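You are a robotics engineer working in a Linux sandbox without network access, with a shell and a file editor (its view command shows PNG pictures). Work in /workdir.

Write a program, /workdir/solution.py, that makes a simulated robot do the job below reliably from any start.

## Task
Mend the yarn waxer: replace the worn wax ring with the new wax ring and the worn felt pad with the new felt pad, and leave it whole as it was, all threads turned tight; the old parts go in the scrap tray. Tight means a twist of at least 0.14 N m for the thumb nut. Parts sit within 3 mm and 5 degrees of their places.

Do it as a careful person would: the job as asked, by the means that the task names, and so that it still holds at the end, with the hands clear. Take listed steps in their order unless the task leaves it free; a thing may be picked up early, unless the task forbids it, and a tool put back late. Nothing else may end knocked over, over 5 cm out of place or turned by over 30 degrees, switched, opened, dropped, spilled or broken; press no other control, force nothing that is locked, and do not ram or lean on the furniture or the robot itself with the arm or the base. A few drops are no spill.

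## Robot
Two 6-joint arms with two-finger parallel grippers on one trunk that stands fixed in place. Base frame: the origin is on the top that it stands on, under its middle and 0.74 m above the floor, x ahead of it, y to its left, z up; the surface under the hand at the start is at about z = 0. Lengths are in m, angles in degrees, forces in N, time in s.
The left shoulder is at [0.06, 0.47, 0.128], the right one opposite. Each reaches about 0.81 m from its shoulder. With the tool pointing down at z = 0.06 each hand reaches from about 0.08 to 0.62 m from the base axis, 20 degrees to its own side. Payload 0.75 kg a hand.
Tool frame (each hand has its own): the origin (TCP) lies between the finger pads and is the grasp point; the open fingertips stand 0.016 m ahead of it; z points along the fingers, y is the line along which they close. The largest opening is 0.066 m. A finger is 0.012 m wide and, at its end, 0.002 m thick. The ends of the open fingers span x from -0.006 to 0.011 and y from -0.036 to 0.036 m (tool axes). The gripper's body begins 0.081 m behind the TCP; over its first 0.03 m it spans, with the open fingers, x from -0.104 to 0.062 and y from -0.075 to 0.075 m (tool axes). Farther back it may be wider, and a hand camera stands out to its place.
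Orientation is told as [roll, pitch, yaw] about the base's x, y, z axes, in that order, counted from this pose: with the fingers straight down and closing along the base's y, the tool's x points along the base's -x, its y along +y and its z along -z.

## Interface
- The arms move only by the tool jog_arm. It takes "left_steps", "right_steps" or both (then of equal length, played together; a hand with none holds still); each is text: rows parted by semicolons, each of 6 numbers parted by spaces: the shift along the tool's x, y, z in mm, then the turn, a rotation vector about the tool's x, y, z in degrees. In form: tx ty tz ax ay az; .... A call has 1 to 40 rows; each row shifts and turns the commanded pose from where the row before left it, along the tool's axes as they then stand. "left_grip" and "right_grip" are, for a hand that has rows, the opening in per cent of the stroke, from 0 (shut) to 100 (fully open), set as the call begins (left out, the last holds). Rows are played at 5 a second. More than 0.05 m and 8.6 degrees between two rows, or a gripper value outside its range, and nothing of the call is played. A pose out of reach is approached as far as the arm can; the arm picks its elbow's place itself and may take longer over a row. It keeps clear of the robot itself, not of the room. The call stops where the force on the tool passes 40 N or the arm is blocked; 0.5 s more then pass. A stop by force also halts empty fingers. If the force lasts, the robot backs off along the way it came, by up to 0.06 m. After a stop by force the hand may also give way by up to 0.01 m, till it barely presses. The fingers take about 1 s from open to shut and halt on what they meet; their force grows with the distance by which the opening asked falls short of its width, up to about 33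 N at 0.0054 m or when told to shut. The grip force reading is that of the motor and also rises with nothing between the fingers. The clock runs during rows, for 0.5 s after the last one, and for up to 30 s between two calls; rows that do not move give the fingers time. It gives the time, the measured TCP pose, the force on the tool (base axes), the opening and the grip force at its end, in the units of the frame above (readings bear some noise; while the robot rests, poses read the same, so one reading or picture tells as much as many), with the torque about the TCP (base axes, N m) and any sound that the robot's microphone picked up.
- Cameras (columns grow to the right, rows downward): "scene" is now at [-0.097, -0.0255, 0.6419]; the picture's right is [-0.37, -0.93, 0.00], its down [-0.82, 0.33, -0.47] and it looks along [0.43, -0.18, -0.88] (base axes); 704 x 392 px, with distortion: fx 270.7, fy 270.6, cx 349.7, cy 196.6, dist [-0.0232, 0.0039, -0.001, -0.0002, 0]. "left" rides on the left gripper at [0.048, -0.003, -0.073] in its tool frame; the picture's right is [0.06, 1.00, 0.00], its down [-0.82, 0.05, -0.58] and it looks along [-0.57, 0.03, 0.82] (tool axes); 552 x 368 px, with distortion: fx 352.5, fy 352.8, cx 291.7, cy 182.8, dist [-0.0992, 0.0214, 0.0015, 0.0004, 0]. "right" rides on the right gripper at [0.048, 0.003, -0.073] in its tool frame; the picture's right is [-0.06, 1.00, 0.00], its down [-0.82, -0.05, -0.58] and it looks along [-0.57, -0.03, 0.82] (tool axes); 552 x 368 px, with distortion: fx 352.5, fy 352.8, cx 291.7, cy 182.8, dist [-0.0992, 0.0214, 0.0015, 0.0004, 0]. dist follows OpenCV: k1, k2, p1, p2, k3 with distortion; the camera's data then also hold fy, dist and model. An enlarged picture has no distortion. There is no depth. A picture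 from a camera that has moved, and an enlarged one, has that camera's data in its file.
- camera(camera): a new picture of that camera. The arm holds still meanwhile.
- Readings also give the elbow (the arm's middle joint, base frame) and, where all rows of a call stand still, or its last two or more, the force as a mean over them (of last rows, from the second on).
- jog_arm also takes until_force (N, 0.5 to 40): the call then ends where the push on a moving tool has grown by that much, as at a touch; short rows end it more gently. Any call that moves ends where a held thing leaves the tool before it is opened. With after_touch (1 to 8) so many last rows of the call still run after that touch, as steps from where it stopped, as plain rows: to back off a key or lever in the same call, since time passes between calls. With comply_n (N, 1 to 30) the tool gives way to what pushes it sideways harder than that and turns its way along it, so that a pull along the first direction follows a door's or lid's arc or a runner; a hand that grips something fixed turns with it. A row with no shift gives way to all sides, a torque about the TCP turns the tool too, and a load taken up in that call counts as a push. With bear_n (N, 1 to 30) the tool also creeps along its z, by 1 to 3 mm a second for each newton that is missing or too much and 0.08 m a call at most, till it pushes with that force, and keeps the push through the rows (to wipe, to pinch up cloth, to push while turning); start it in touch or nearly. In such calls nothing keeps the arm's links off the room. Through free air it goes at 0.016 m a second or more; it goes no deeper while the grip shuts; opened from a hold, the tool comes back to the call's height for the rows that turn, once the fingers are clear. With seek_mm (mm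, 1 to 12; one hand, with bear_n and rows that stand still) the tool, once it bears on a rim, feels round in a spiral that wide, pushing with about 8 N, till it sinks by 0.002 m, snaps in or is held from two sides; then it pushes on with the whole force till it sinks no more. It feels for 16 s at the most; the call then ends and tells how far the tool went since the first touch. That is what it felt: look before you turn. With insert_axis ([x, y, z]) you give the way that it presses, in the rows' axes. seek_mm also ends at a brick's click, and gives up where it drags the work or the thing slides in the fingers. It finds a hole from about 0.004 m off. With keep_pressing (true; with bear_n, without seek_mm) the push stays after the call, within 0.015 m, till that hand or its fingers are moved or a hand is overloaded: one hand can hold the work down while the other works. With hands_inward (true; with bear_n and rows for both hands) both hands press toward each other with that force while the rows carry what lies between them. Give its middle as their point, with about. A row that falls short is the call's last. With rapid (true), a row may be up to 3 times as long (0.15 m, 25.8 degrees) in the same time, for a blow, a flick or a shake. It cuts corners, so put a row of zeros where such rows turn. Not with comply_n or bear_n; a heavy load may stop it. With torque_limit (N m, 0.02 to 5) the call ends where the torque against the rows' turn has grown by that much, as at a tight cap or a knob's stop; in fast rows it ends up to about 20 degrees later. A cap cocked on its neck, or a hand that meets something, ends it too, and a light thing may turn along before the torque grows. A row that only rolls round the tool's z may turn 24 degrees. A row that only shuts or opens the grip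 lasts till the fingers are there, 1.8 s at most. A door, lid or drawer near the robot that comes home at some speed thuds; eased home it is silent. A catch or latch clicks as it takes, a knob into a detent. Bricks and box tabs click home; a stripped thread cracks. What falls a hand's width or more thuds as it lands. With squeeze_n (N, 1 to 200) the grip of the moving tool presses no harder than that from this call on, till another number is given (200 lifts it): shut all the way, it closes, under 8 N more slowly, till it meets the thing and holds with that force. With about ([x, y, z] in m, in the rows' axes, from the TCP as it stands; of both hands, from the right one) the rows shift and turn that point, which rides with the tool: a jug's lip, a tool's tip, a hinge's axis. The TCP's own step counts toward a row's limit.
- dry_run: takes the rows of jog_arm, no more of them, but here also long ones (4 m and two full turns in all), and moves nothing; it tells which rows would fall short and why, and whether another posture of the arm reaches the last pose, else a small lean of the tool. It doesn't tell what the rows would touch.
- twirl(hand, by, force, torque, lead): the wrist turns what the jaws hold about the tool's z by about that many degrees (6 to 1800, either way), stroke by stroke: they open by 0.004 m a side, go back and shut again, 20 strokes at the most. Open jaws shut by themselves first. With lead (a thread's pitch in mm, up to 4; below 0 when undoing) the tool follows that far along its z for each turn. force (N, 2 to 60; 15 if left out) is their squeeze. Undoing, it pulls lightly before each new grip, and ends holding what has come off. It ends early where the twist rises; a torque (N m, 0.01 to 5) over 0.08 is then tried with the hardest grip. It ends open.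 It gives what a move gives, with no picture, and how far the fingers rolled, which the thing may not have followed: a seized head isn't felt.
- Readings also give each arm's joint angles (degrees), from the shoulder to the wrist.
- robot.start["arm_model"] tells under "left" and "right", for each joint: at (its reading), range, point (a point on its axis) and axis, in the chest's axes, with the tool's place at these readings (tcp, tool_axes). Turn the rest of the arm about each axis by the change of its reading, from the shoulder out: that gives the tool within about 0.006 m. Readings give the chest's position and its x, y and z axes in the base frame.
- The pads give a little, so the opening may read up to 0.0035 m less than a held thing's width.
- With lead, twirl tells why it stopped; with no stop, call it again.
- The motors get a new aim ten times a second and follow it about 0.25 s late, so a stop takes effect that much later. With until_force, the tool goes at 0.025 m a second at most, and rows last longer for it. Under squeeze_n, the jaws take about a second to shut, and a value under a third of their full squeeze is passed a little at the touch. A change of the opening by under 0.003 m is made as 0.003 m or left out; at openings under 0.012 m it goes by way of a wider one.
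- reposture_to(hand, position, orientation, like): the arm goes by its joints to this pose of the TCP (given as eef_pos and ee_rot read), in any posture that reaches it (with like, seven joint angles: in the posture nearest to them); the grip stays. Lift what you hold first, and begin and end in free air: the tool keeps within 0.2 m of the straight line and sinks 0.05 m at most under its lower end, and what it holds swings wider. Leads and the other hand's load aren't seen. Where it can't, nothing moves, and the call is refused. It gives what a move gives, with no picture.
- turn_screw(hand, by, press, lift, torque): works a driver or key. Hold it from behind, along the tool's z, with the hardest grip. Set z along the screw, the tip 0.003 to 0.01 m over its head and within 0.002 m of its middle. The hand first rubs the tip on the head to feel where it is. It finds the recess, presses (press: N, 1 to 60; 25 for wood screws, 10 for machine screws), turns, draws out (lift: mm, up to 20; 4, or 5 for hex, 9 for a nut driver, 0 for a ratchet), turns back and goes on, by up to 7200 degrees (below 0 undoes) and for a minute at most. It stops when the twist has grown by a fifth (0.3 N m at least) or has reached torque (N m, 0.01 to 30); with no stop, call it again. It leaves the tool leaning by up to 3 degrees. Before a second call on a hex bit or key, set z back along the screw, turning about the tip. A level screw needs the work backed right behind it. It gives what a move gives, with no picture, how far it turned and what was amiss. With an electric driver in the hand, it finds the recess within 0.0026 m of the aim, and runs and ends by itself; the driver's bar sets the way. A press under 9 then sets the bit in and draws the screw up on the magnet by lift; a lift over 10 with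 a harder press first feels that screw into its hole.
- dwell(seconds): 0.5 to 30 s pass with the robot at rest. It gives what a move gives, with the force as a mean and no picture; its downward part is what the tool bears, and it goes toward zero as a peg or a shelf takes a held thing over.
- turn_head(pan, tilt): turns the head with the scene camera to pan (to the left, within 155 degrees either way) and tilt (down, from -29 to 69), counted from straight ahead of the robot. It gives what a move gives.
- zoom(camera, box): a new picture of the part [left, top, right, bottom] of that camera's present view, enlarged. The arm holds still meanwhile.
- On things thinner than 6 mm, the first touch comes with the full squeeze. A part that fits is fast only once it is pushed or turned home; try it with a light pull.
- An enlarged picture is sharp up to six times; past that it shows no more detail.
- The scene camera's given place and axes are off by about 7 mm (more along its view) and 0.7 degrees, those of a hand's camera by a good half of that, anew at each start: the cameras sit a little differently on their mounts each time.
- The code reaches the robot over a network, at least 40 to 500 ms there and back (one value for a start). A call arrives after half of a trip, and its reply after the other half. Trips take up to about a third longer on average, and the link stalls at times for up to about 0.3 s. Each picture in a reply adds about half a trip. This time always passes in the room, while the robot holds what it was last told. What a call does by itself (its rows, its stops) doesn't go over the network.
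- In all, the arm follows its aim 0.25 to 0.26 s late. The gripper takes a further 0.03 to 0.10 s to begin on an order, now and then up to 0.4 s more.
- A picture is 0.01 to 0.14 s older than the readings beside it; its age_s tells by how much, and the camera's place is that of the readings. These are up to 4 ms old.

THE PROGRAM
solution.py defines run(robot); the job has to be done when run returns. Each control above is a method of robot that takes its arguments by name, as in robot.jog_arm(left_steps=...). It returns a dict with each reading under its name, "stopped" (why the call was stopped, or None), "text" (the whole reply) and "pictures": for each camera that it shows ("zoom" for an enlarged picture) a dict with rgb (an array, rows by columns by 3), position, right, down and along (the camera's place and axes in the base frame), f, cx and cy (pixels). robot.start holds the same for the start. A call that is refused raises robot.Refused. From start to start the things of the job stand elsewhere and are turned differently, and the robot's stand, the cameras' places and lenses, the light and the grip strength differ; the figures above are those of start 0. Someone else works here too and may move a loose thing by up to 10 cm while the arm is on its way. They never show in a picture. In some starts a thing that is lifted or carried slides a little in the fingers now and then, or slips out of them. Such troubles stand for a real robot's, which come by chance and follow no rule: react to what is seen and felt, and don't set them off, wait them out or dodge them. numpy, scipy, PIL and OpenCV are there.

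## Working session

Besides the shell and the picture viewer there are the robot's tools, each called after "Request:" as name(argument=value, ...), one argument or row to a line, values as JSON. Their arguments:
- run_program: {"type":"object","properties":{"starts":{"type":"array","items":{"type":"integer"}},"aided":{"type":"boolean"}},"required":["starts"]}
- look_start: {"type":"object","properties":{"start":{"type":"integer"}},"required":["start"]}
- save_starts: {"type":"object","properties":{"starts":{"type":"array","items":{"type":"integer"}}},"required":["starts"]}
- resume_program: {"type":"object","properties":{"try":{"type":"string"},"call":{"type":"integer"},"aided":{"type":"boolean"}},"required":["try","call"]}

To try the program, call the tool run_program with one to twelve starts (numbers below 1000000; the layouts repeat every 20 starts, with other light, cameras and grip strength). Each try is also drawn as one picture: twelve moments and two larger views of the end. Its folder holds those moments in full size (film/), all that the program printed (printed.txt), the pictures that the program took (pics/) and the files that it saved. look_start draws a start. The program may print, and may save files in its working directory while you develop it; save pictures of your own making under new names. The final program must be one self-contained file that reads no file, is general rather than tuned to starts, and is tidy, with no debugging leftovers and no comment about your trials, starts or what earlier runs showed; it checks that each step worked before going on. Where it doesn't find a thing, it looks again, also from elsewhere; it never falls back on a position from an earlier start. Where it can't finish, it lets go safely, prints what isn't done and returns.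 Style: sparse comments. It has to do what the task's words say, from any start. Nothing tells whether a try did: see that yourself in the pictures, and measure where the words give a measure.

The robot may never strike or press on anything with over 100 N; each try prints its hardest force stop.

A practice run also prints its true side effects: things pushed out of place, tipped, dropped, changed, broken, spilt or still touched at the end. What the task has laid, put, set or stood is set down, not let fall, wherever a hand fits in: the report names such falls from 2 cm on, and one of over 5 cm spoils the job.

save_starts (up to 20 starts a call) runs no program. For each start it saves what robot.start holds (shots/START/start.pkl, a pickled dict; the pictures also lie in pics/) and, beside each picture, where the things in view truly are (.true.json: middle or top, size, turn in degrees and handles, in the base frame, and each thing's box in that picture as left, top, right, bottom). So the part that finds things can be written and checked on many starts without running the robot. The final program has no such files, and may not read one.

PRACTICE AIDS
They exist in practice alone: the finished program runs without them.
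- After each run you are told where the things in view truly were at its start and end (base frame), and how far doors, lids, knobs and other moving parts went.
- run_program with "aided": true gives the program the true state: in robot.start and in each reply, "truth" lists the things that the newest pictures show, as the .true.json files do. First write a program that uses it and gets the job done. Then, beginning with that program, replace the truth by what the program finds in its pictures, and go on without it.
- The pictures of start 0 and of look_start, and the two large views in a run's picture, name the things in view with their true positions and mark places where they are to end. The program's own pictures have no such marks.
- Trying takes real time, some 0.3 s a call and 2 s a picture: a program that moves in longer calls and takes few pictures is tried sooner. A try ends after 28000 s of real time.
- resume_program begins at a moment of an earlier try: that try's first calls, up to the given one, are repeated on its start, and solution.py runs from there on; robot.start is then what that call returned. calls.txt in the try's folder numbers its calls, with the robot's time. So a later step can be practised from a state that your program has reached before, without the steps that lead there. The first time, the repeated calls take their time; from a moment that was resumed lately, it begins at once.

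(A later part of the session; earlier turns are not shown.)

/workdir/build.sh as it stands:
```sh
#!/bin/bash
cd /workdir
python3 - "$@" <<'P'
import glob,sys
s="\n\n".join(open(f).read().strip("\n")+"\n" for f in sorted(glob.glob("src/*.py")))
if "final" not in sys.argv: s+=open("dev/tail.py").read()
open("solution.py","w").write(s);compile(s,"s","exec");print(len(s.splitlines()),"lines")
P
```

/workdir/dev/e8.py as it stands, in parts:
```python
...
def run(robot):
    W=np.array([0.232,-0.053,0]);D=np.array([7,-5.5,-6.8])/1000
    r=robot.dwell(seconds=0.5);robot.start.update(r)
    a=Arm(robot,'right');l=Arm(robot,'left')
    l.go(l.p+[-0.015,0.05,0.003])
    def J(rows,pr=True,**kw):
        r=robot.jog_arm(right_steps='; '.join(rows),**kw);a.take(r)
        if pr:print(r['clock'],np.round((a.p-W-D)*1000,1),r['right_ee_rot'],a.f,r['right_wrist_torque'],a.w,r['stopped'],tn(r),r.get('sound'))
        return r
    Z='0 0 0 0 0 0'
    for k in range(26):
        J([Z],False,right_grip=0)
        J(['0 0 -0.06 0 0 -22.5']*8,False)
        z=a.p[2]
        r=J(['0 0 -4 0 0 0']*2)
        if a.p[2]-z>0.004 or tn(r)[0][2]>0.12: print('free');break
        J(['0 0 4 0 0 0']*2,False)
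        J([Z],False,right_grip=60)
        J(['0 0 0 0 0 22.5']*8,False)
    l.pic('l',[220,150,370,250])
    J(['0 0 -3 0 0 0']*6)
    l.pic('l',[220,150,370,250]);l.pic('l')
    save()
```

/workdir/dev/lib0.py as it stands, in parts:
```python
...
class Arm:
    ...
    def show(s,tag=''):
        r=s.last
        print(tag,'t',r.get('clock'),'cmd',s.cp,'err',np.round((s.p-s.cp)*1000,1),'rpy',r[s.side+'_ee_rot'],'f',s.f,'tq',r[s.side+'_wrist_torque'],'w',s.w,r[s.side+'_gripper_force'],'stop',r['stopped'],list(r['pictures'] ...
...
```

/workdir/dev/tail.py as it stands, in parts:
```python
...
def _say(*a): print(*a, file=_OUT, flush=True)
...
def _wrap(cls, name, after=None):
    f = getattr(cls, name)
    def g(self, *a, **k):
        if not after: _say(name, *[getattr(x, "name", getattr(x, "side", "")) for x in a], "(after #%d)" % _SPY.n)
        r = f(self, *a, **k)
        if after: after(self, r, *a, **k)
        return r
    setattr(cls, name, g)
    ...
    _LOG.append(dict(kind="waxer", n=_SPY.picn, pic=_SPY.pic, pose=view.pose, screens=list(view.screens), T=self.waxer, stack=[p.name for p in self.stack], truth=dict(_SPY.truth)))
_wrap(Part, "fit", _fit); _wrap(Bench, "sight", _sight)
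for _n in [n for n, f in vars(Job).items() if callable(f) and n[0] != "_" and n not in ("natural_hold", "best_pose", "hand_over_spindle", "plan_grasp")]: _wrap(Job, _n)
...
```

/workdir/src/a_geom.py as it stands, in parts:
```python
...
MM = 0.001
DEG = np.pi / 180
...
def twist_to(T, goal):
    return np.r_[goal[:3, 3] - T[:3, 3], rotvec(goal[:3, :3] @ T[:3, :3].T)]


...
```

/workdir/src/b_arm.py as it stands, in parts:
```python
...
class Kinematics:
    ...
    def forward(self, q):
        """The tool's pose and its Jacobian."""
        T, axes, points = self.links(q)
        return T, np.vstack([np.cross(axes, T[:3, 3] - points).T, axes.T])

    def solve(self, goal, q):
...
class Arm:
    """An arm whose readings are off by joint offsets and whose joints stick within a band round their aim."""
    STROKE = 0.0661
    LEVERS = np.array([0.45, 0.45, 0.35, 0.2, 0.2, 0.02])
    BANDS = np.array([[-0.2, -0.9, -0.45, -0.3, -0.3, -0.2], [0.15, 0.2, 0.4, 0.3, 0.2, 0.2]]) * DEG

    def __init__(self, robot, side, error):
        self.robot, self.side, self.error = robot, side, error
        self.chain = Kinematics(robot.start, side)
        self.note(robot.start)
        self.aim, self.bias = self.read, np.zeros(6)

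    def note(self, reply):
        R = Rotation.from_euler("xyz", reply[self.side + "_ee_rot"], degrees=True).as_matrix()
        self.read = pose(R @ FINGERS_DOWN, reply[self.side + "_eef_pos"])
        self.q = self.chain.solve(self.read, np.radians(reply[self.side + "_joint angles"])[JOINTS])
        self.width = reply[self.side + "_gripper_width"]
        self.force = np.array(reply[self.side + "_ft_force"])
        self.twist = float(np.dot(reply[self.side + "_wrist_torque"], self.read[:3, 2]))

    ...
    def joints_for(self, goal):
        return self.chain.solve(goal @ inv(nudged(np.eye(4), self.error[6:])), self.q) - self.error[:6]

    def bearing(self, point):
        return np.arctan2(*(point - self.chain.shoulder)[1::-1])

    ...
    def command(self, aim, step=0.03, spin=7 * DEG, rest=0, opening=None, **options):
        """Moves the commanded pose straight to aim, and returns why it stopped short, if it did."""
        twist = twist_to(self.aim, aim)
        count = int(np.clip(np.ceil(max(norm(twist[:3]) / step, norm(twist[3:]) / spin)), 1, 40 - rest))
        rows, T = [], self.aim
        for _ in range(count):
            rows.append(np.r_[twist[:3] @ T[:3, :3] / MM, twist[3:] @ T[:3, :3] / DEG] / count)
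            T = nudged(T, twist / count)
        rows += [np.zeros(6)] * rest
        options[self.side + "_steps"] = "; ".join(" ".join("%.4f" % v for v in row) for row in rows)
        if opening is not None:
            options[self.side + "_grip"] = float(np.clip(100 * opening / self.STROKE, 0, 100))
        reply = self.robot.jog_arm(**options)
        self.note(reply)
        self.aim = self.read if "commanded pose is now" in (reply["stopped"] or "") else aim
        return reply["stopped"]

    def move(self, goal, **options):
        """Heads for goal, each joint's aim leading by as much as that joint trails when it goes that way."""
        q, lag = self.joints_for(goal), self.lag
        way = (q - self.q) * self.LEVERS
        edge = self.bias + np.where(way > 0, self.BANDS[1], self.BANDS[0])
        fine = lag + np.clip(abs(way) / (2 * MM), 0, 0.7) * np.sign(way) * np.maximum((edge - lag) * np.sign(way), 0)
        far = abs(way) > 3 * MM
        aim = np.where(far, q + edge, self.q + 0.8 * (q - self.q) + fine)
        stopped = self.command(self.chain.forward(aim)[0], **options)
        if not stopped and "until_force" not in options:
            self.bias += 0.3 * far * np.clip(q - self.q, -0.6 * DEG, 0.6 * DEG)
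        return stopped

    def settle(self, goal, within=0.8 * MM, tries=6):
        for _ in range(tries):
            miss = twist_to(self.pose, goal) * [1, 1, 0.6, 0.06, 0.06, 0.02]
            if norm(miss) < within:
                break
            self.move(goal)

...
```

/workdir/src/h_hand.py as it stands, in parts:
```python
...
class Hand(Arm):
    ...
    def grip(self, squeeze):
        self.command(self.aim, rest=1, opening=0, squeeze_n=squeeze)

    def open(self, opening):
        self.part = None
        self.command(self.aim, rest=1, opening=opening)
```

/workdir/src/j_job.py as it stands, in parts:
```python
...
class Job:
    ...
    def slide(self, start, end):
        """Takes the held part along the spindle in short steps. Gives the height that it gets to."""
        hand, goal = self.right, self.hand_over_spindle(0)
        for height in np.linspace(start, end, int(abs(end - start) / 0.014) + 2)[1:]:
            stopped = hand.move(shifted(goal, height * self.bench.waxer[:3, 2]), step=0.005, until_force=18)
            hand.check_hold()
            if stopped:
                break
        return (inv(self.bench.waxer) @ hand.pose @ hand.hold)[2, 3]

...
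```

```bash
cd /workdir; python3 - <<'E'
s=open('src/b_arm.py').read()
a=s.index('    def move(self');b=s.index('    def settle')
s=s[:a]+'''    def move(self, goal, **options):
        """Heads for goal. The aim of a joint that has to set off or turn back first crosses that joint's band."""
        q = self.joints_for(goal)
        T, J = self.chain.forward(q)
        way = np.linalg.solve(J.T @ J + 1e-6 * np.eye(6), J.T @ twist_to(self.read, T))
        share = np.clip(abs(way) * self.LEVERS / (2.5 * MM), 0, 1)
        lead = self.lag + share * (np.sign(way) - self.strain) * self.BANDS - 0.3 * (1 - share) * (q - self.q)
        return self.command(self.chain.forward(q + lead)[0], **options)

'''+s[b:]
s=s.replace('''    BANDS = np.array([[-0.2, -0.9, -0.45, -0.3, -0.3, -0.2], [0.15, 0.2, 0.4, 0.3, 0.2, 0.2]]) * DEG
''','''    BANDS = np.array([0.17, 0.62, 0.42, 0.25, 0.22, 0.2]) * DEG
''').replace("self.aim, self.bias = self.read","self.aim, self.strain = self.read")
s=s.replace('''        reply = self.robot.jog_arm(**options)
        self.note(reply)
        self.aim = self.read if "commanded pose is now" in (reply["stopped"] or "") else aim
''','''        before, lag = self.read, self.lag
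        reply = self.robot.jog_arm(**options)
        self.note(reply)
        self.aim = self.read if "commanded pose is now" in (reply["stopped"] or "") else aim
        went = self.joint_way(before, self.q)
        self.strain = np.clip(self.strain + (self.lag - lag) / self.BANDS + went / (0.4 * DEG), -1, 1)
        if self.aim is not aim:
            self.strain[:] = 0
''')
s=s.replace('''        T, J = self.chain.forward(q)
        way = np.linalg.solve(J.T @ J + 1e-6 * np.eye(6), J.T @ twist_to(self.read, T))
''','''        way = self.joint_way(self.read, q)
''').replace('''    def bearing(self''','''    def joint_way(self, start, q):
        """How the joints run at the end of a straight way from the pose start to q."""
        T, J = self.chain.forward(q)
        return np.linalg.solve(J.T @ J + 1e-6 * np.eye(6), J.T @ twist_to(start, T))

    def bearing(self''')
open('src/b_arm.py','w').write(s)
s=open('dev/tail.py').read()
s=s.replace('_wrap(Part, "fit", _fit)','''def _move(self, r, goal, **k):
    _say("        miss", twist_to(goal, self.pose)[:3] * 1e3, "lag", np.degrees(self.lag)[:5].round(2).tolist(), "s", self.strain[:5])
_wrap(Arm, "move", _move)
_wrap(Part, "fit", _fit)''')
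open('dev/tail.py','w').write(s)
E
./build.sh
```

```text
1213 lines
```

Request:
run_program(
  starts=[0],
  aided=true,
)

```text
start 0: the program ran to its end; ended at 199 s after 136 calls; force stops 0; side effects: waxer high is still touched; waxer worn felt is still touched; picture: runs/018_start0/film.png
truly, at the start (base frame, m): yarn waxer middle [0.232, -0.053, 0.054], turned -66.0 degrees; porcelain disc middle [0.232, -0.053, 0.039], turned -66.0 degrees; wax ring middle [0.263, 0.159, 0.02], turned 143.0 degrees; porcelain disc middle [0.232, -0.053, 0.064], turned -66.0 degrees; felt pad middle [0.18, 0.205, 0.017], turned -45.0 degrees; brass weight middle [0.232, -0.053, 0.086], turned -66.0 degrees; thumb nut middle [0.232, -0.053, 0.105], turned -66.0 degrees; scrap tray top [0.344, -0.312, 0.004], turned -83.0 degrees; scrap tray middle [0.344, -0.312, 0.011], turned -83.0 degrees; waxer parts board middle [0.288, 0.201, 0.006], turned -84.0 degrees; leaflet middle [0.552, -0.024, 0.133], turned -87.0 degrees
truly, at the end (base frame, m): yarn waxer middle [0.232, -0.054, 0.054], turned -66.0 degrees; porcelain disc middle [0.233, -0.054, 0.04], turned -68.0 degrees; wax ring middle [0.263, 0.159, 0.02], turned 143.0 degrees; porcelain disc middle [0.233, -0.054, 0.065], turned -68.0 degrees; felt pad middle [0.18, 0.205, 0.017], turned -45.0 degrees; brass weight middle [0.175, -0.201, 0.008], turned -73.0 degrees; thumb nut middle [0.358, -0.081, 0.01], turned -116.0 degrees; worn wax ring middle [0.233, -0.054, 0.052], turned -68.0 degrees; worn felt pad middle [0.234, -0.054, 0.074], turned -70.0 degrees; scrap tray top [0.344, -0.312, 0.004], turned -83.0 degrees; waxer parts board middle [0.288, 0.201, 0.006], turned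 -84.0 degrees; scrap tray middle [0.344, -0.312, 0.011], turned -83.0 degrees; leaflet middle [0.552, -0.024, 0.133], turned -87.0 degrees
    Job(robot).mend()
    ~~~~~~~~~~~~~~~^^
  File "solution.py", line 1185, in g
    r = f(self, *a, **k)
  File "solution.py", line 1142, in mend
    self.take_off(part)
    ~~~~~~~~~~~~~^^^^^^
  File "solution.py", line 1185, in g
    r = f(self, *a, **k)
  File "solution.py", line 975, in take_off
    self.close_on(hand, part, T, grasp)
    ~~~~~~~~~~~~~^^^^^^^^^^^^^^^^^^^^^^
  File "solution.py", line 1185, in g
    r = f(self, *a, **k)
  File "solution.py", line 927, in close_on
    raise Lost("the fingers missed the %s" % part.name)
<run_path>.Lost: the fingers missed the worn felt pad
```

```bash
cd /workdir; cat > dev/show.sh <<'E'
#!/bin/bash
# show.sh RUN FROM TO : log lines between two call numbers, compacted
python3 - "$@" <<'P'
import sys,re
L=open('/workdir/runs/%s/log.txt'%sys.argv[1]).read().replace('\n        miss',' miss').split('\n')
a,b=int(sys.argv[2]),int(sys.argv[3]);n=0
for l in L:
    m=re.match(r'   #(\d+)',l)
    if m:n=int(m.group(1))
    if a<=n<=b and not l.startswith(('  File','    ','Trace')):
        if len(sys.argv)<5: l=re.sub(r' lag .*','',l)
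        l=re.sub(r'\s+',' ',l).replace('[ ','[').replace('. ',' ').replace("'",'').replace('until_force','uf').replace('right_grip','g').replace('left_grip','g').replace('squeeze_n','sq').replace('stopped in row','row').replace('the force on the tool changed by as much as was asked','touch')
        print(l[:230])
P
E
chmod +x dev/show.sh; dev/show.sh 018_start0 84 140
```

```text
 #84 r [0 0 -0.5 0 0 -168 ] p [240.1 -57.9 112.3] F [0.1 3 -0.2] tz -0.05 w 28.1 
 #85 r [0 0 0 0 0 0.] {g: 63.54} p [242.2 -59.5 112.3] F [0.9 1.8 -2.2] tz 0.03 w 42.3 
grip_nut (after #85)
 #86 r [0 0 0 0 0 167.9] p [241.9 -60 113.5] F [-0.8 -2.9 -2.4] tz -0.02 w 42.3 
 #87 r [0.4 -1.6 2.1 0.2 -0.1 0.1] p [242.1 -59.5 113.6] F [0.9 1.9 -0.9] tz -0.01 w 42.3 miss [0.9 0.7 1.3]
 #88 r [0.3 -1.1 1.7 0.3 -0.2 -0.1] p [241.7 -59.4 113.8] F [1.2 1 -1.5] tz 0.00 w 42.3 miss [0.5 0.8 1.5]
 #89 r [-0.2 -0.7 1.8 0.3 -0.2 -0.1] p [241.4 -60.7 111.6] F [1.1 4.1 1.4] tz -0.03 w 42.3 miss [0.2 -0.5 -0.8]
 #90 r [0 0 0 0 0 0.] {sq: 200, g: 0.0} p [241.8 -60.6 112 ] F [0.8 0.9 0.3] tz 0.01 w 28.7 
 #91 r [0 0 -0.5 0 0 -168 ] p [240 -58.6 112.4] F [3.6 6.5 1 ] tz -0.04 w 28.7 
nut_lifts (after #91)
 #92 r [-0.2 -1.1 -12.6 0.9 -0.6 0.1] {uf: 20} p [239.9 -58.8 116.5] F [1.5 4.9 -6 ] tz 0.02 w 28.7 miss [-0.2 -0.3 -1 ]
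slide (after #92)
 #93 r [2 -1.1 -10 0.2 0.7 -0 ] {uf: 18} p [240.9 -62.2 127.4] F [0.1 0.1 -3.6] tz 0.00 w 28.7 miss [-0.1 -2.9 1.2]
park thumb nut (after #93)
free_spot thumb nut (after #93)
set_down right (after #93)
 #94 r [1.1 -0.3 -20.3 0 0 0.2] p [241.8 -61 146.3] F [-0.4 1.3 -3.6] tz 0.01 w 28.7 miss [0.7 1 -1.4]
 #95 r [31 -116.4 13.6 -1.7 1 62.1] p [367.1 -87.4 149.3] F [-5.3 -6.6 -3 ] tz -0.01 w 28.7 miss [2.6 0.5 2.5]
 #96 r [2.4 9.5 108.6 0.4 0.5 -1.4] p [359.9 -90.1 45.2] F [0.3 1.2 3.1] tz 0.02 w 28.7 miss [-3.4 -1.2 1 ]
look_past_part right (after #96)
 #97 camera {camera: right}
 fit thumb nut at [355.7 -83.4 37.5] moved [-0.7 -1 1.7] [1.9 -1 ] share 0.73
 #98 r [-10.5 -2.3 25.2 -0.2 1.6 0.2] p [363.6 -87.1 15.2] F [-4.7 -6.3 0.3] tz -0.03 w 28.7 miss [-0.3 0.7 -0.3]
 #99 r [3.2 0.5 12.8 -0.1 0.6 0.1] {uf: 8} p [365 -85.7 13.8] F [-2.7 -3.7 -0.1] tz 0.01 w 28.7 STOP row 3 (right hand): touch; the miss [1.1 2.1 7.3]
let_go right (after #99)
 #100 r [0 0 0 0 0 0.] {g: 63.24} p [364.5 -85.5 15.3] F [-4.3 -6.2 0.8] tz 0.01 w 41.8 
 #101 r [-3.9 -2.3 -34.5 0.2 -1.6 0.2] p [366.9 -82.2 34.7] F [0.1 0.3 -3.3] tz 0.04 w 41.8 miss [1.7 2.6 -0.6]
 #102 r [3.4 -5.2 -100.6 -0 1.3 0.8] p [371.3 -75.4 137.7] F [0.4 0 -3.2] tz -0.02 w 41.8 miss [3.3 5.7 -9.2]
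take_off brass weight (after #102)
look_at_waxer (after #102)
 #103 r [0.2 -0.5 -9.4 -0 -0 0.1] p [371.4 -75 148.4] F [-0.7 -0.8 -3.5] tz -0.01 w 41.8 miss [0 0.2 1.5]
 #104 r [127.6 115 -1.9 0.6 -4.7 -7.9] {g: 100.0} p [212.8 -134.8 160.6] F [2.5 6 1.2] tz 0.03 w 65.8 miss [-1.9 -11 6.4]
 #105 camera {camera: right}
 waxer [235 -53.2 -0.2] tilt 0.05 errR [-0.1 -1.2 0.2 2.8 -1.5 -0.9]
 #106 r [-88.8 5.9 26.7 -0.5 1.9 0.1] p [242.1 -54.7 134.8] F [-3.1 -6.4 -2.1] tz -0.01 w 65.8 miss [-0.8 2.5 -1.5]
close_on right brass weight (after #106)
 #107 r [5 -1.8 26.8 -0.1 0.6 0 ] {g: 75.64} p [241.2 -58.3 112.5] F [-0.1 -0.2 2.6] tz -0.02 w 49.6 miss [-1.4 -0.8 0.3]
 #108 r [-4.9 -1 -1.7 0.2 -0.5 -0.2] p [243.4 -56.5 109.6] F [-3 -6.3 -1.6] tz -0.02 w 49.6 miss [0.8 1.1 -0.6]
 #109 r [5.2 0.3 -6 0 -0.5 -0.3] p [242.8 -58.9 107.1] F [3.5 8.3 -0.3] tz 0.00 w 49.6 miss [0.2 -1.3 -3.2]
 #110 r [-2.9 0.8 -5 0 -0.9 0 ] p [243.4 -58.7 109.9] F [1.4 2.6 -2 ] tz 0.03 w 49.6 miss [0.8 -1.1 -0.4]
 #111 r [-0.7 1.2 -0.4 -0.1 -0.2 -0 ] p [242.5 -58.4 110.1] F [-0.3 1 -3.1] tz 0.02 w 49.6 miss [-0.1 -0.8 -0.1]
 #112 r [3.3 1.4 32.4 0 1.7 -0.2] {uf: 12} p [242.5 -58 92.6] F [-0.1 0.1 2.6] tz -0.02 w 49.6 miss [0.1 -0.2 2.4]
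 #113 r [-0.8 0.1 1.7 0.1 0.2 -0 ] p [242.2 -58.2 91.5] F [0.2 0.7 2.3] tz 0.02 w 49.6 miss [-0.2 -0.4 1.3]
 #114 r [-0.9 -0 0.7 0.1 -0 -0.1] p [242.1 -58.1 89.9] F [-0.4 -0.9 2.1] tz 0.01 w 49.6 miss [-0.3 -0.3 -0.3]
 #115 r [0 0 0 0 0 0.] {sq: 20, g: 0.0} p [242.1 -57.4 88.5] F [-1.7 -2.7 2.1] tz 0.01 w 33.6 
slide (after #115)
 #116 r [-1.4 -2.1 -25.9 -0.2 -1.3 0.3] {uf: 18} p [241.7 -57 97.4] F [1.4 2.7 -5 ] tz -0.02 w 33.6 miss [-0.7 1.1 -5.2]
 #117 r [0.7 -1.7 -17.6 -0 -0.7 0.2] {uf: 18} p [241.8 -57 115.7] F [0 1 -4.3] tz -0.03 w 33.6 miss [-0.8 0.8 0.5]
 #118 r [0.3 -1.4 -12.1 -0 0.2 0.2] {uf: 18} p [243.4 -58.3 127.6] F [-0.3 0.4 -4.4] tz 0.02 w 33.6 miss [0.7 -0.6 -0.3]
park brass weight (after #118)
free_spot brass weight (after #118)
set_down right (after #118)
 #119 r [-0.3 -0.8 -19.5 0 0 0.1] p [244.2 -56.1 146.4] F [0.7 1.1 -4.6] tz -0.01 w 33.6 miss [0.6 1.9 -0.8]
 #120 r [162.7 -16.3 9 0.1 0.4 6.5] p [188 -207.9 152.9] F [2.2 5.1 0.5] tz -0.01 w 33.6 miss [-0.1 -3.6 2.5]
 #121 r [1 7.7 106 -0 2 -0.7] p [184.4 -212 54 ] F [0.5 -0.4 1.8] tz -0.06 w 33.6 miss [-2 -6.8 3.8]
look_past_part right (after #121)
 #122 camera {camera: right}
 fit brass weight at [178.3 -207.5 42.7] moved [0.5 0.4 4.2] [-0.1 -2.4] share 0.84
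 #123 r [-7.6 2.1 33.7 -2.8 1.1 0.4] p [185.8 -206 19.1] F [0.2 0 1.7] tz 0.05 w 33.6 miss [0.6 0.2 0.6]
 #124 r [0.7 0.9 2.6 0.1 0.2 -0.6] p [184.7 -206.7 15.4] F [-0.7 0 0.8] tz -0.08 w 33.6 miss [-0.5 -0.5 -1.1]
 #125 r [-0.6 -0.1 5.7 0 -0.3 -0.4] {uf: 8} p [184.6 -207 14.4] F [-0.4 -0.1 -0.4] tz 0.03 w 33.6 STOP row 2 (right hand): touch; the miss [-0.6 -0.8 4.9]
let_go right (after #125)
 #126 r [0 0 0 0 0 0.] {g: 69.59} p [183.3 -206.5 15.1] F [-0.5 0.1 0.6] tz 0.00 w 45.5 
 #127 r [-7.4 -0.4 -29.1 -0 -1.6 0.1] p [186.2 -201.9 37.6] F [-1.1 -0.8 -3.8] tz -0.02 w 45.5 miss [1.3 4.4 2.6]
 #128 r [-4.2 -0.3 -110.2 0.4 -0 0.4] p [193 -193.1 147.5] F [0.1 0.9 -3.6] tz -0.04 w 45.5 miss [4.6 7.8 -2.3]
take_off worn felt pad (after #128)
look_at_waxer (after #128)
 #129 r [-71.9 14 -1.4 2.8 0.3 -6.4] {g: 100.0} p [213.8 -123.2 151.2] F [-1.2 -4.3 -1.9] tz -0.01 w 66.1 miss [-0.8 1.3 -2.6]
 #130 camera {camera: right}
 waxer [235.5 -52.6 0.1] tilt 0.02 errR [-0.1 -1.1 0.2 2.8 -1.6 -0.9]
 #131 r [-75.2 -1.3 12.3 -0.2 -0.4 0.1] p [242.1 -54.5 134.3] F [-2.9 -6.2 -1.5] tz -0.07 w 66.1 miss [-1.2 2.4 -2.3]
close_on right worn felt pad (after #131)
 #132 r [6 -0 42.8 -0.3 0.2 -0 ] {g: 72.62} p [242.4 -60.4 96.7] F [0.7 1 2.3] tz 0.00 w 48.1 miss [-0.4 -3 1.5]
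 #133 r [-7.1 1.6 -0.8 0 -0.7 -0.1] p [243.1 -58.1 91.7] F [-1.5 -4.5 -0.1] tz 0.00 w 48.1 miss [0.3 -0.6 -1.5]
 #134 r [4.3 1.3 15.4 0.1 0.7 -0.2] {uf: 12} p [243.3 -58.1 81.4] F [-0.4 1.2 1.7] tz 0.00 w 48.1 miss [0.7 -0.5 1.2]
 #135 r [-1.5 0.6 -0.2 0 -0 -0.1] p [242.7 -58 80.8] F [-1.6 -3.4 3.5] tz 0.00 w 48.1 miss [0.1 -0.4 0.6]
 #136 r [0 0 0 0 0 0.] {sq: 20, g: 0.0} p [242.1 -56.8 80.9] F [-0.8 -3.7 4.4] tz 0.03 w 26.1 
<run_path>.Lost: the fingers missed the worn felt pad
```

```bash
cd /workdir && ls && wc -l src/*.py dev/*.py && cat build.sh && cat src/a_geom.py src/b_arm.py
```

```text
build.sh
dev
layouts.txt
pics
runs
shots
solution.py
src
start0
    94 src/a_geom.py
   130 src/b_arm.py
    40 src/c_shapes.py
   168 src/d_vision.py
    42 src/e_calib.py
    85 src/f_table.py
    75 src/g_parts.py
    95 src/h_hand.py
   122 src/i_bench.py
   286 src/j_job.py
    70 dev/arm1.py
    21 dev/e1.py
    20 dev/e10.py
    23 dev/e2.py
    26 dev/e3.py
    22 dev/e4.py
    10 dev/e5.py
    14 dev/e6.py
    22 dev/e7.py
    25 dev/e8.py
    17 dev/e9.py
    31 dev/f1.py
    45 dev/f2.py
    57 dev/fing.py
    56 dev/geo.py
    81 dev/lib0.py
    11 dev/load.py
    13 dev/mont.py
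     5 dev/s1.py
     9 dev/s2.py
     9 dev/t1.py
     6 dev/t2.py
    24 dev/t3.py
    40 dev/t4.py
    11 dev/t5.py
    34 dev/t_open.py
    17 dev/t_servo.py
    59 dev/tail.py
    65 dev/vis0.py
    79 dev/wfit.py
  2059 total
#!/bin/bash
cd /workdir
python3 - "$@" <<'P'
import glob,sys
s="\n\n".join(open(f).read().strip("\n")+"\n" for f in sorted(glob.glob("src/*.py")))
if "final" not in sys.argv: s+=open("dev/tail.py").read()
open("solution.py","w").write(s);compile(s,"s","exec");print(len(s.splitlines()),"lines")
P
"""Mend the yarn waxer: swap its wax ring and felt pad, and put it together again."""
from functools import cached_property
from itertools import product

import cv2
import numpy as np
from scipy.spatial.transform import Rotation

MM = 0.001
DEG = np.pi / 180
UP = np.array([0.0, 0.0, 1.0])
FINGERS_DOWN = np.diag([-1.0, 1.0, -1.0])


class Trouble(Exception):
    """A step could not be done."""


def pose(R, t):
    T = np.eye(4)
    T[:3, :3], T[:3, 3] = R, t
    return T


def inv(T):
    return pose(T[:3, :3].T, -T[:3, :3].T @ T[:3, 3])


def apply(T, points):
    return np.asarray(points, float) @ T[:3, :3].T + T[:3, 3]


def turn(vector):
    return Rotation.from_rotvec(vector).as_matrix()


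def rotvec(R):
    return Rotation.from_matrix(R).as_rotvec()


def norm(v):
    return float(np.linalg.norm(v))


def unit(v):
    return np.asarray(v, float) / (norm(v) + 1e-12)


def skew(v):
    return np.cross(np.eye(3), v)


def nudged(T, twist):
    """T turned about its own origin by twist[3:] and shifted by twist[:3], in the outer axes."""
    return pose(turn(twist[3:]) @ T[:3, :3], T[:3, 3] + twist[:3])


def twist_to(T, goal):
    return np.r_[goal[:3, 3] - T[:3, 3], rotvec(goal[:3, :3] @ T[:3, :3].T)]


def shifted(T, shift):
    return pose(T[:3, :3], T[:3, 3] + shift)


def at_height(T, z):
    return shifted(T, (z - T[2, 3]) * UP)


def upright(position, yaw=0.0):
    return pose(turn(yaw * UP), position)


def hand_pose(position, yaw):
    return pose(turn(yaw * UP) @ FINGERS_DOWN, position)


def yaw_of(T):
    return float(np.arctan2(-T[0, 1], T[1, 1]))


def tilt_of(T):
    return float(np.arccos(min(1.0, abs(T[2, 2]))))


def swing(a, b):
    """The shortest turn that takes direction a to direction b, as a rotation vector."""
    axis = np.cross(a, b)
    return unit(axis) * np.arctan2(norm(axis), np.dot(a, b))


def wrap(angle, period=2 * np.pi):
    return (angle + period / 2) % period - period / 2

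JOINTS = [0, 1, 3, 4, 5, 6]


class Kinematics:
    def __init__(self, start, side):
        model, chest = start["arm_model"][side], np.array(start["chest position"])
        self.home = np.radians(model["at"])[JOINTS]
        self.limits = np.radians(model["range"])[JOINTS]
        self.points = np.array(model["point"])[JOINTS] + chest
        self.axes = np.array([unit(model["axis"][j]) for j in JOINTS])
        R = Rotation.from_matrix(np.array(model["tool_axes"]).T).as_matrix()
        self.tool = pose(R, model["tcp"] + chest)
        self.shoulder, self.wrist = self.points[1], apply(inv(self.tool), self.points[4])
        self.span = norm(self.points[2] - self.points[1]) + norm(self.points[4] - self.points[2])

    def links(self, q):
        T, axes, points = np.eye(4), [], []
        for axis, point, R in zip(self.axes, self.points, turn(self.axes * (q - self.home)[:, None])):
            axes.append(T[:3, :3] @ axis)
            points.append(apply(T, point))
            T = T @ pose(R, point - R @ point)
        return T @ self.tool, np.array(axes), np.array(points)

    def forward(self, q):
        """The tool's pose and its Jacobian."""
        T, axes, points = self.links(q)
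        return T, np.vstack([np.cross(axes, T[:3, 3] - points).T, axes.T])

    def solve(self, goal, q):
        q = np.array(q, float)
        for _ in range(40):
            T, J = self.forward(q)
            step = np.linalg.solve(J.T @ J + 1e-6 * np.eye(6), J.T @ twist_to(T, goal))
            size = abs(step).max()
            q += step * min(1.0, 0.3 / (size + 1e-12))
            if size < 1e-6:
                break
        return q


class Arm:
    """An arm whose readings are off by joint offsets and whose joints stick within a band round their aim."""
    STROKE = 0.0661
    LEVERS = np.array([0.45, 0.45, 0.35, 0.2, 0.2, 0.02])
    BANDS = np.array([0.17, 0.62, 0.42, 0.25, 0.22, 0.2]) * DEG

    def __init__(self, robot, side, error):
        self.robot, self.side, self.error = robot, side, error
        self.chain = Kinematics(robot.start, side)
        self.note(robot.start)
        self.aim, self.strain = self.read, np.zeros(6)

    def note(self, reply):
        R = Rotation.from_euler("xyz", reply[self.side + "_ee_rot"], degrees=True).as_matrix()
        self.read = pose(R @ FINGERS_DOWN, reply[self.side + "_eef_pos"])
        self.q = self.chain.solve(self.read, np.radians(reply[self.side + "_joint angles"])[JOINTS])
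        self.width = reply[self.side + "_gripper_width"]
        self.force = np.array(reply[self.side + "_ft_force"])
        self.twist = float(np.dot(reply[self.side + "_wrist_torque"], self.read[:3, 2]))

    @property
    def pose(self):
        """Where the hand truly is."""
        return self.chain.forward(self.q + self.error[:6])[0] @ nudged(np.eye(4), self.error[6:])

    @property
    def lag(self):
        return self.chain.solve(self.aim, self.q) - self.q

    def joints_for(self, goal):
        return self.chain.solve(goal @ inv(nudged(np.eye(4), self.error[6:])), self.q) - self.error[:6]

    def joint_way(self, start, q):
        """How the joints run at the end of a straight way from the pose start to q."""
        T, J = self.chain.forward(q)
        return np.linalg.solve(J.T @ J + 1e-6 * np.eye(6), J.T @ twist_to(start, T))

    def bearing(self, point):
        return np.arctan2(*(point - self.chain.shoulder)[1::-1])

    def reaches(self, T):
        wrist = apply(T, self.chain.wrist)
        out = wrist - self.chain.shoulder
        roll = wrap(yaw_of(T) - self.bearing(wrist))
        return norm(out[:2]) > 0.18 and norm(out) < self.chain.span - 0.008 and abs(roll) < 150 * DEG

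    def command(self, aim, step=0.03, spin=7 * DEG, rest=0, opening=None, **options):
        """Moves the commanded pose straight to aim, and returns why it stopped short, if it did."""
        twist = twist_to(self.aim, aim)
        count = int(np.clip(np.ceil(max(norm(twist[:3]) / step, norm(twist[3:]) / spin)), 1, 40 - rest))
        rows, T = [], self.aim
        for _ in range(count):
            rows.append(np.r_[twist[:3] @ T[:3, :3] / MM, twist[3:] @ T[:3, :3] / DEG] / count)
            T = nudged(T, twist / count)
        rows += [np.zeros(6)] * rest
        options[self.side + "_steps"] = "; ".join(" ".join("%.4f" % v for v in row) for row in rows)
        if opening is not None:
            options[self.side + "_grip"] = float(np.clip(100 * opening / self.STROKE, 0, 100))
        before, lag = self.read, self.lag
        reply = self.robot.jog_arm(**options)
        self.note(reply)
        self.aim = self.read if "commanded pose is now" in (reply["stopped"] or "") else aim
        went = self.joint_way(before, self.q)
        self.strain = np.clip(self.strain + (self.lag - lag) / self.BANDS + went / (0.4 * DEG), -1, 1)
        if self.aim is not aim:
            self.strain[:] = 0
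        return reply["stopped"]

    def move(self, goal, **options):
        """Heads for goal. The aim of a joint that has to set off or turn back first crosses that joint's band."""
        q = self.joints_for(goal)
        way = self.joint_way(self.read, q)
        share = np.clip(abs(way) * self.LEVERS / (2.5 * MM), 0, 1)
        lead = self.lag + share * (np.sign(way) - self.strain) * self.BANDS - 0.3 * (1 - share) * (q - self.q)
        return self.command(self.chain.forward(q + lead)[0], **options)

    def settle(self, goal, within=0.8 * MM, tries=6):
        for _ in range(tries):
            miss = twist_to(self.pose, goal) * [1, 1, 0.6, 0.06, 0.06, 0.02]
            if norm(miss) < within:
                break
            self.move(goal)

    def roll(self, angle, advance=0.0, **options):
        """Turns the last joint alone, while the hand goes along its axis by advance."""
        steps = int(np.ceil(abs(angle) / (170 * DEG)))
        for _ in range(steps):
            stopped = self.command(self.aim @ upright(advance / steps * UP, angle / steps), **options)
            if stopped:
                return stopped
```

```bash
cd /workdir && cat src/c_shapes.py src/d_vision.py
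```

```text
def circle(radius, z, count=60):
    angle = np.arange(count) * 2 * np.pi / count
    return np.c_[radius * np.cos(angle), radius * np.sin(angle), np.full(count, z)]


def puck(radius, bottom, top, bevel):
    rings = [(radius - bevel, bottom), (radius, bottom + bevel), (radius, top - bevel), (radius - bevel, top)]
    return np.vstack([circle(r, z) for r, z in rings])


def slab(half_length, half_width, bottom, top, rounding):
    arc = np.radians([0, 30, 60, 90])
    a, e = (grid.ravel() for grid in np.meshgrid(arc, arc))
    corner = rounding * np.c_[np.cos(e) * np.cos(a), np.cos(e) * np.sin(a), np.sin(e)]
    corner += np.array([half_length, half_width, (top - bottom) / 2]) - rounding
    return np.vstack([corner * signs for signs in product((1, -1), repeat=3)]) + (top + bottom) / 2 * UP


def grid(half_length, half_width, z, step=0.01):
    axes = [np.linspace(-half, half, int(2 * half / step) + 2) for half in (half_length, half_width)]
    x, y = np.meshgrid(*axes)
    return np.c_[x.ravel(), y.ravel(), np.full(x.size, z)]


TIPS = 16.1 * MM
TIP_MIDDLE = 3.4 * MM
FINGER = np.array([[13.5, 12.7, -8.9], [8.5, 1.9, 16.1], [8.5, -0.1, 16.1], [-1.3, -0.1, 16.1], [-15.7, 3.9, -23.9],
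                   [18.5, 23.5, -33.9], [-22.9, 5.9, -43.9], [20, 70, -40], [-20, 70, -40]]) * MM


def fingers(opening):
    return [(FINGER + [0, opening / 2, 0]) * [1, side, 1] for side in (1, -1)]


PLATE_HALF = np.array([0.11, 0.05])
PLATE_TOP = 17.3 * MM
PLATE = slab(109.7 * MM, 49.7 * MM, 5.2 * MM, PLATE_TOP, 4 * MM)
STUD_TOP = 108 * MM
TRAY_HALF, TRAY_FLOOR, TRAY_RIM = np.array([0.075, 0.06]), 4 * MM, 22 * MM
BOARD_HALF, BOARD_TOP = np.array([0.1, 0.11]), 12 * MM
WOOD = np.float32([0.3, 0.47, 4.8])


class View:
    """A picture with its lens, the camera's pose and the outlines of what is known to stand in front."""

    def __init__(self, picture):
        self.rgb = cv2.GaussianBlur(picture["rgb"].astype(np.float32), (0, 0), 0.7) + 5
        self.size = np.array(self.rgb.shape[1::-1])
        self.focal = np.array([picture["f"], picture.get("fy", picture["f"])])
        self.centre = np.array([picture["cx"], picture["cy"]])
        self.lens = np.array(picture.get("dist", np.zeros(5)), float)
        axes = Rotation.from_matrix(np.transpose([picture["right"], picture["down"], picture["along"]]))
        self.pose = pose(axes.as_matrix(), picture["position"])
        self.screens = []

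    @cached_property
    def tint(self):
        """Log red/green, log green/blue and log green, each counted from the table's wood."""
        tint = np.log(self.rgb) @ np.float32([[1, 0, 0], [-1, 1, 1], [0, -1, 0]])
        wood = tint[(abs(tint - WOOD) < [0.16, 0.2, 0.8]).all(-1)]
        return tint - (np.median(wood, 0) if len(wood) > 3000 else WOOD)

    @cached_property
    def colour(self):
        return self.rgb @ np.float32([[1, 0, 0.2], [-1, 1, 0.2], [0, -1, 0.2]]) / 12

    @cached_property
    def clear(self):
        """Which pixels no screen hides."""
        mask = np.ones(self.rgb.shape[:2], np.float32)
        for corners in self.screens:
            cv2.fillConvexPoly(mask, np.int32(corners * self.focal + self.centre), 0)
        return cv2.erode(mask, np.ones((7, 7)), borderValue=0)

    @cached_property
    def edges(self):
        """The colour gradient's structure tensor, scaled so that any clear edge counts as one."""
        smooth = cv2.GaussianBlur(self.colour, (0, 0), 1.2)
        dx, dy = (cv2.Sobel(smooth, -1, *order) / 8 for order in ((1, 0), (0, 1)))
        tensor = np.dstack([(dx * dx).sum(2), (dx * dy).sum(2), (dy * dy).sum(2)])
        return tensor * (self.clear / (tensor[..., 0] + tensor[..., 2] + 0.25 ** 2))[..., None]

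    def flat(self, points):
        local = (points - self.pose[:3, 3]) @ self.pose[:3, :3]
        return np.clip(local[..., :2] / np.maximum(local[..., 2:], 0.005), -50, 50)

    def pixels(self, points):
        x, y = np.moveaxis(np.clip(self.flat(points), -1.6, 1.6), -1, 0)
        k1, k2, p1, p2, k3 = self.lens
        r = x * x + y * y
        bent = [x * k + 2 * p1 * x * y + p2 * (r + 2 * x * x), y * k + p1 * (r + 2 * y * y) + 2 * p2 * x * y]
        return np.stack(bent, -1) * self.focal + self.centre

    def outline(self, solid):
        """The corners of a convex solid's silhouette, in order."""
        return solid[cv2.convexHull(np.float32(1000 * self.flat(solid)), returnPoints=False).ravel()]

    def screen(self, solid):
        self.screens.append(self.flat(self.outline(solid)))

    def covered(self, points, corners, margin):
        sides = np.roll(corners, -1, 0) - corners
        inward = sides[:, ::-1] * [-1, 1] / (np.linalg.norm(sides, axis=1, keepdims=True) + 1e-12)
        return (self.flat(points) @ inward.T - (corners * inward).sum(1) > -margin / self.focal[0]).all(-1)

    def shows(self, points, margin=3):
        uv = self.pixels(points)
        shown = ((uv > margin) & (uv < self.size - 1 - margin)).all(-1)
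        for screen in self.screens:
            shown &= ~self.covered(points, screen, margin)
        return shown

    def along(self, outline, count):
        """Points spread evenly over an outline as it is seen, and its direction at them."""
        sides = np.roll(outline, -1, 0) - outline
        lengths = np.linalg.norm(self.flat(outline + sides) - self.flat(outline), axis=1)
        ends = np.cumsum(lengths)
        way = (np.arange(count) + 0.5) / count * ends[-1]
        i = np.searchsorted(ends, way)
        return outline[i] + sides[i] * (1 - (ends[i] - way) / lengths[i])[:, None], sides[i]

    def across(self, points, directions):
        """The pixels of points on an outline, and the outward normals there."""
        uv = self.pixels(points)
        step = self.pixels(points + 1e-5 * directions / np.linalg.norm(directions, axis=-1, keepdims=True)) - uv
        return uv, step[..., ::-1] * [1, -1] / (np.linalg.norm(step, axis=-1, keepdims=True) + 1e-12)


def sample(image, uv):
    uv = np.float32(uv)
    return cv2.remap(image, uv[..., 0], uv[..., 1], cv2.INTER_LINEAR, borderMode=cv2.BORDER_REPLICATE)


def find_edges(image, uv, normals, reach):
    """Where, along each normal, a one-channel image falls most steeply or a colour image changes most."""
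    way = np.arange(-reach - 1.5, reach + 1.51, 0.5)
    profile = sample(image, uv[:, None] + way[:, None] * normals[:, None])
    slope, way = profile[:, :-4] - profile[:, 4:], way[2:-2]
    slope = np.maximum(slope, 0) if image.ndim == 2 else np.linalg.norm(slope, axis=2)
    peaks = slope[:, 1:-1] * (slope[:, 1:-1] >= np.maximum(slope[:, :-2], slope[:, 2:]))
    rows, best = np.arange(len(uv)), np.argmax(peaks * np.exp(-0.5 * (way[1:-1] / reach) ** 2), 1)
    a, b, c = (slope[rows, best + k] for k in range(3))
    offset = way[best + 1] + 0.25 * np.clip((a - c) / np.minimum(a - 2 * b + c, -1e-6), -1, 1)
    return uv + offset[:, None] * normals, peaks[rows, best]


class Fit:
    """Moves a thing from pose T, within the covariance spread, till its contours lie on the picture's edges.

    contours(T, reach) lists (image, points, directions) for the stretches that should show.
    """
    CONTRAST = 0.5

    def __init__(self, view, T, spread, contours, reaches, twist=np.zeros(6)):
        self.twist, self.spread, self.pose, self.share, self.count = twist.copy(), spread, T, 0.0, 0
        prior = np.linalg.inv(spread)
        for reach in reaches:
            now = nudged(T, self.twist)
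            local, normals, edges, strength = self.measure(view, now, contours(now, reach), reach)
            if len(local) < 8:
                return
            scale, usable = max(0.5, reach / 4), strength > self.CONTRAST
            for _ in range(3):
                points = apply(nudged(T, self.twist), local)
                misses = ((view.pixels(points) - edges) * normals).sum(1)
                slopes = np.transpose([((view.pixels(points + 1e-6 * axis) - edges) * normals).sum(1) - misses
                                       for axis in np.eye(3)]) / 1e-6
                J = np.c_[slopes, np.cross(points - T[:3, 3] - self.twist[:3], slopes)]
                weights = usable / (scale ** 2 + misses ** 2) / 4
                information = J.T * weights @ J + prior
                self.twist -= np.linalg.solve(information, J.T @ (weights * misses) + prior @ self.twist)
        self.pose, self.spread = nudged(T, self.twist), np.linalg.inv(information)
        self.count = int((usable & (abs(misses) < 2.4 * scale)).sum())
        self.share = self.count / len(misses)

    @staticmethod
    def measure(view, T, contours, reach):
        found = [(np.zeros((0, 3)), np.zeros((0, 2)), np.zeros((0, 2)), np.zeros(0))]
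        for image, points, directions in contours:
            shown = view.shows(points, min(reach, 4) + 2)
            if shown.any():
                uv, normals = view.across(points[shown], directions[shown])
                found.append((apply(inv(T), points[shown]), normals) + find_edges(image, uv, normals, reach))
        return [np.concatenate(column) for column in zip(*found)]


def variances(*deviations):
    return np.diag(np.hstack(deviations) ** 2)


def find_mount(view, hand, opening):
    """The camera's true pose in the tool frame, from where the fingers show in its picture."""
    darkness, lines = -np.sqrt(view.rgb.mean(2)), []
    for side, finger in zip((1, -1), fingers(opening)):
        for a, b, count, inset in ((0, 1, 14, 0.08), (2, 3, 8, 0.2), (3, 4, 14, 0.08)):
            share = np.linspace(inset, 1 - inset, count)[:, None]
            points = apply(inv(view.pose) @ hand, finger[a] + share * (finger[b] - finger[a]))
            lines.append((points, side * np.gradient(points, axis=0)))

    def contours(T, reach):
        return [(darkness, apply(T, points), -directions @ T[:3, :3].T) for points, directions in lines]

    spread = variances([3 * MM] * 3, [0.3 * DEG] * 3)
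    spread[:3, :3] += np.outer(view.pose[:3, 2], view.pose[:3, 2]) * (7 * MM) ** 2
    fit = Fit(view, view.pose, spread, contours, (30, 25, 15, 8, 5, 3, 2))
    return inv(hand) @ view.pose @ inv(fit.pose) @ view.pose, fit.share
```

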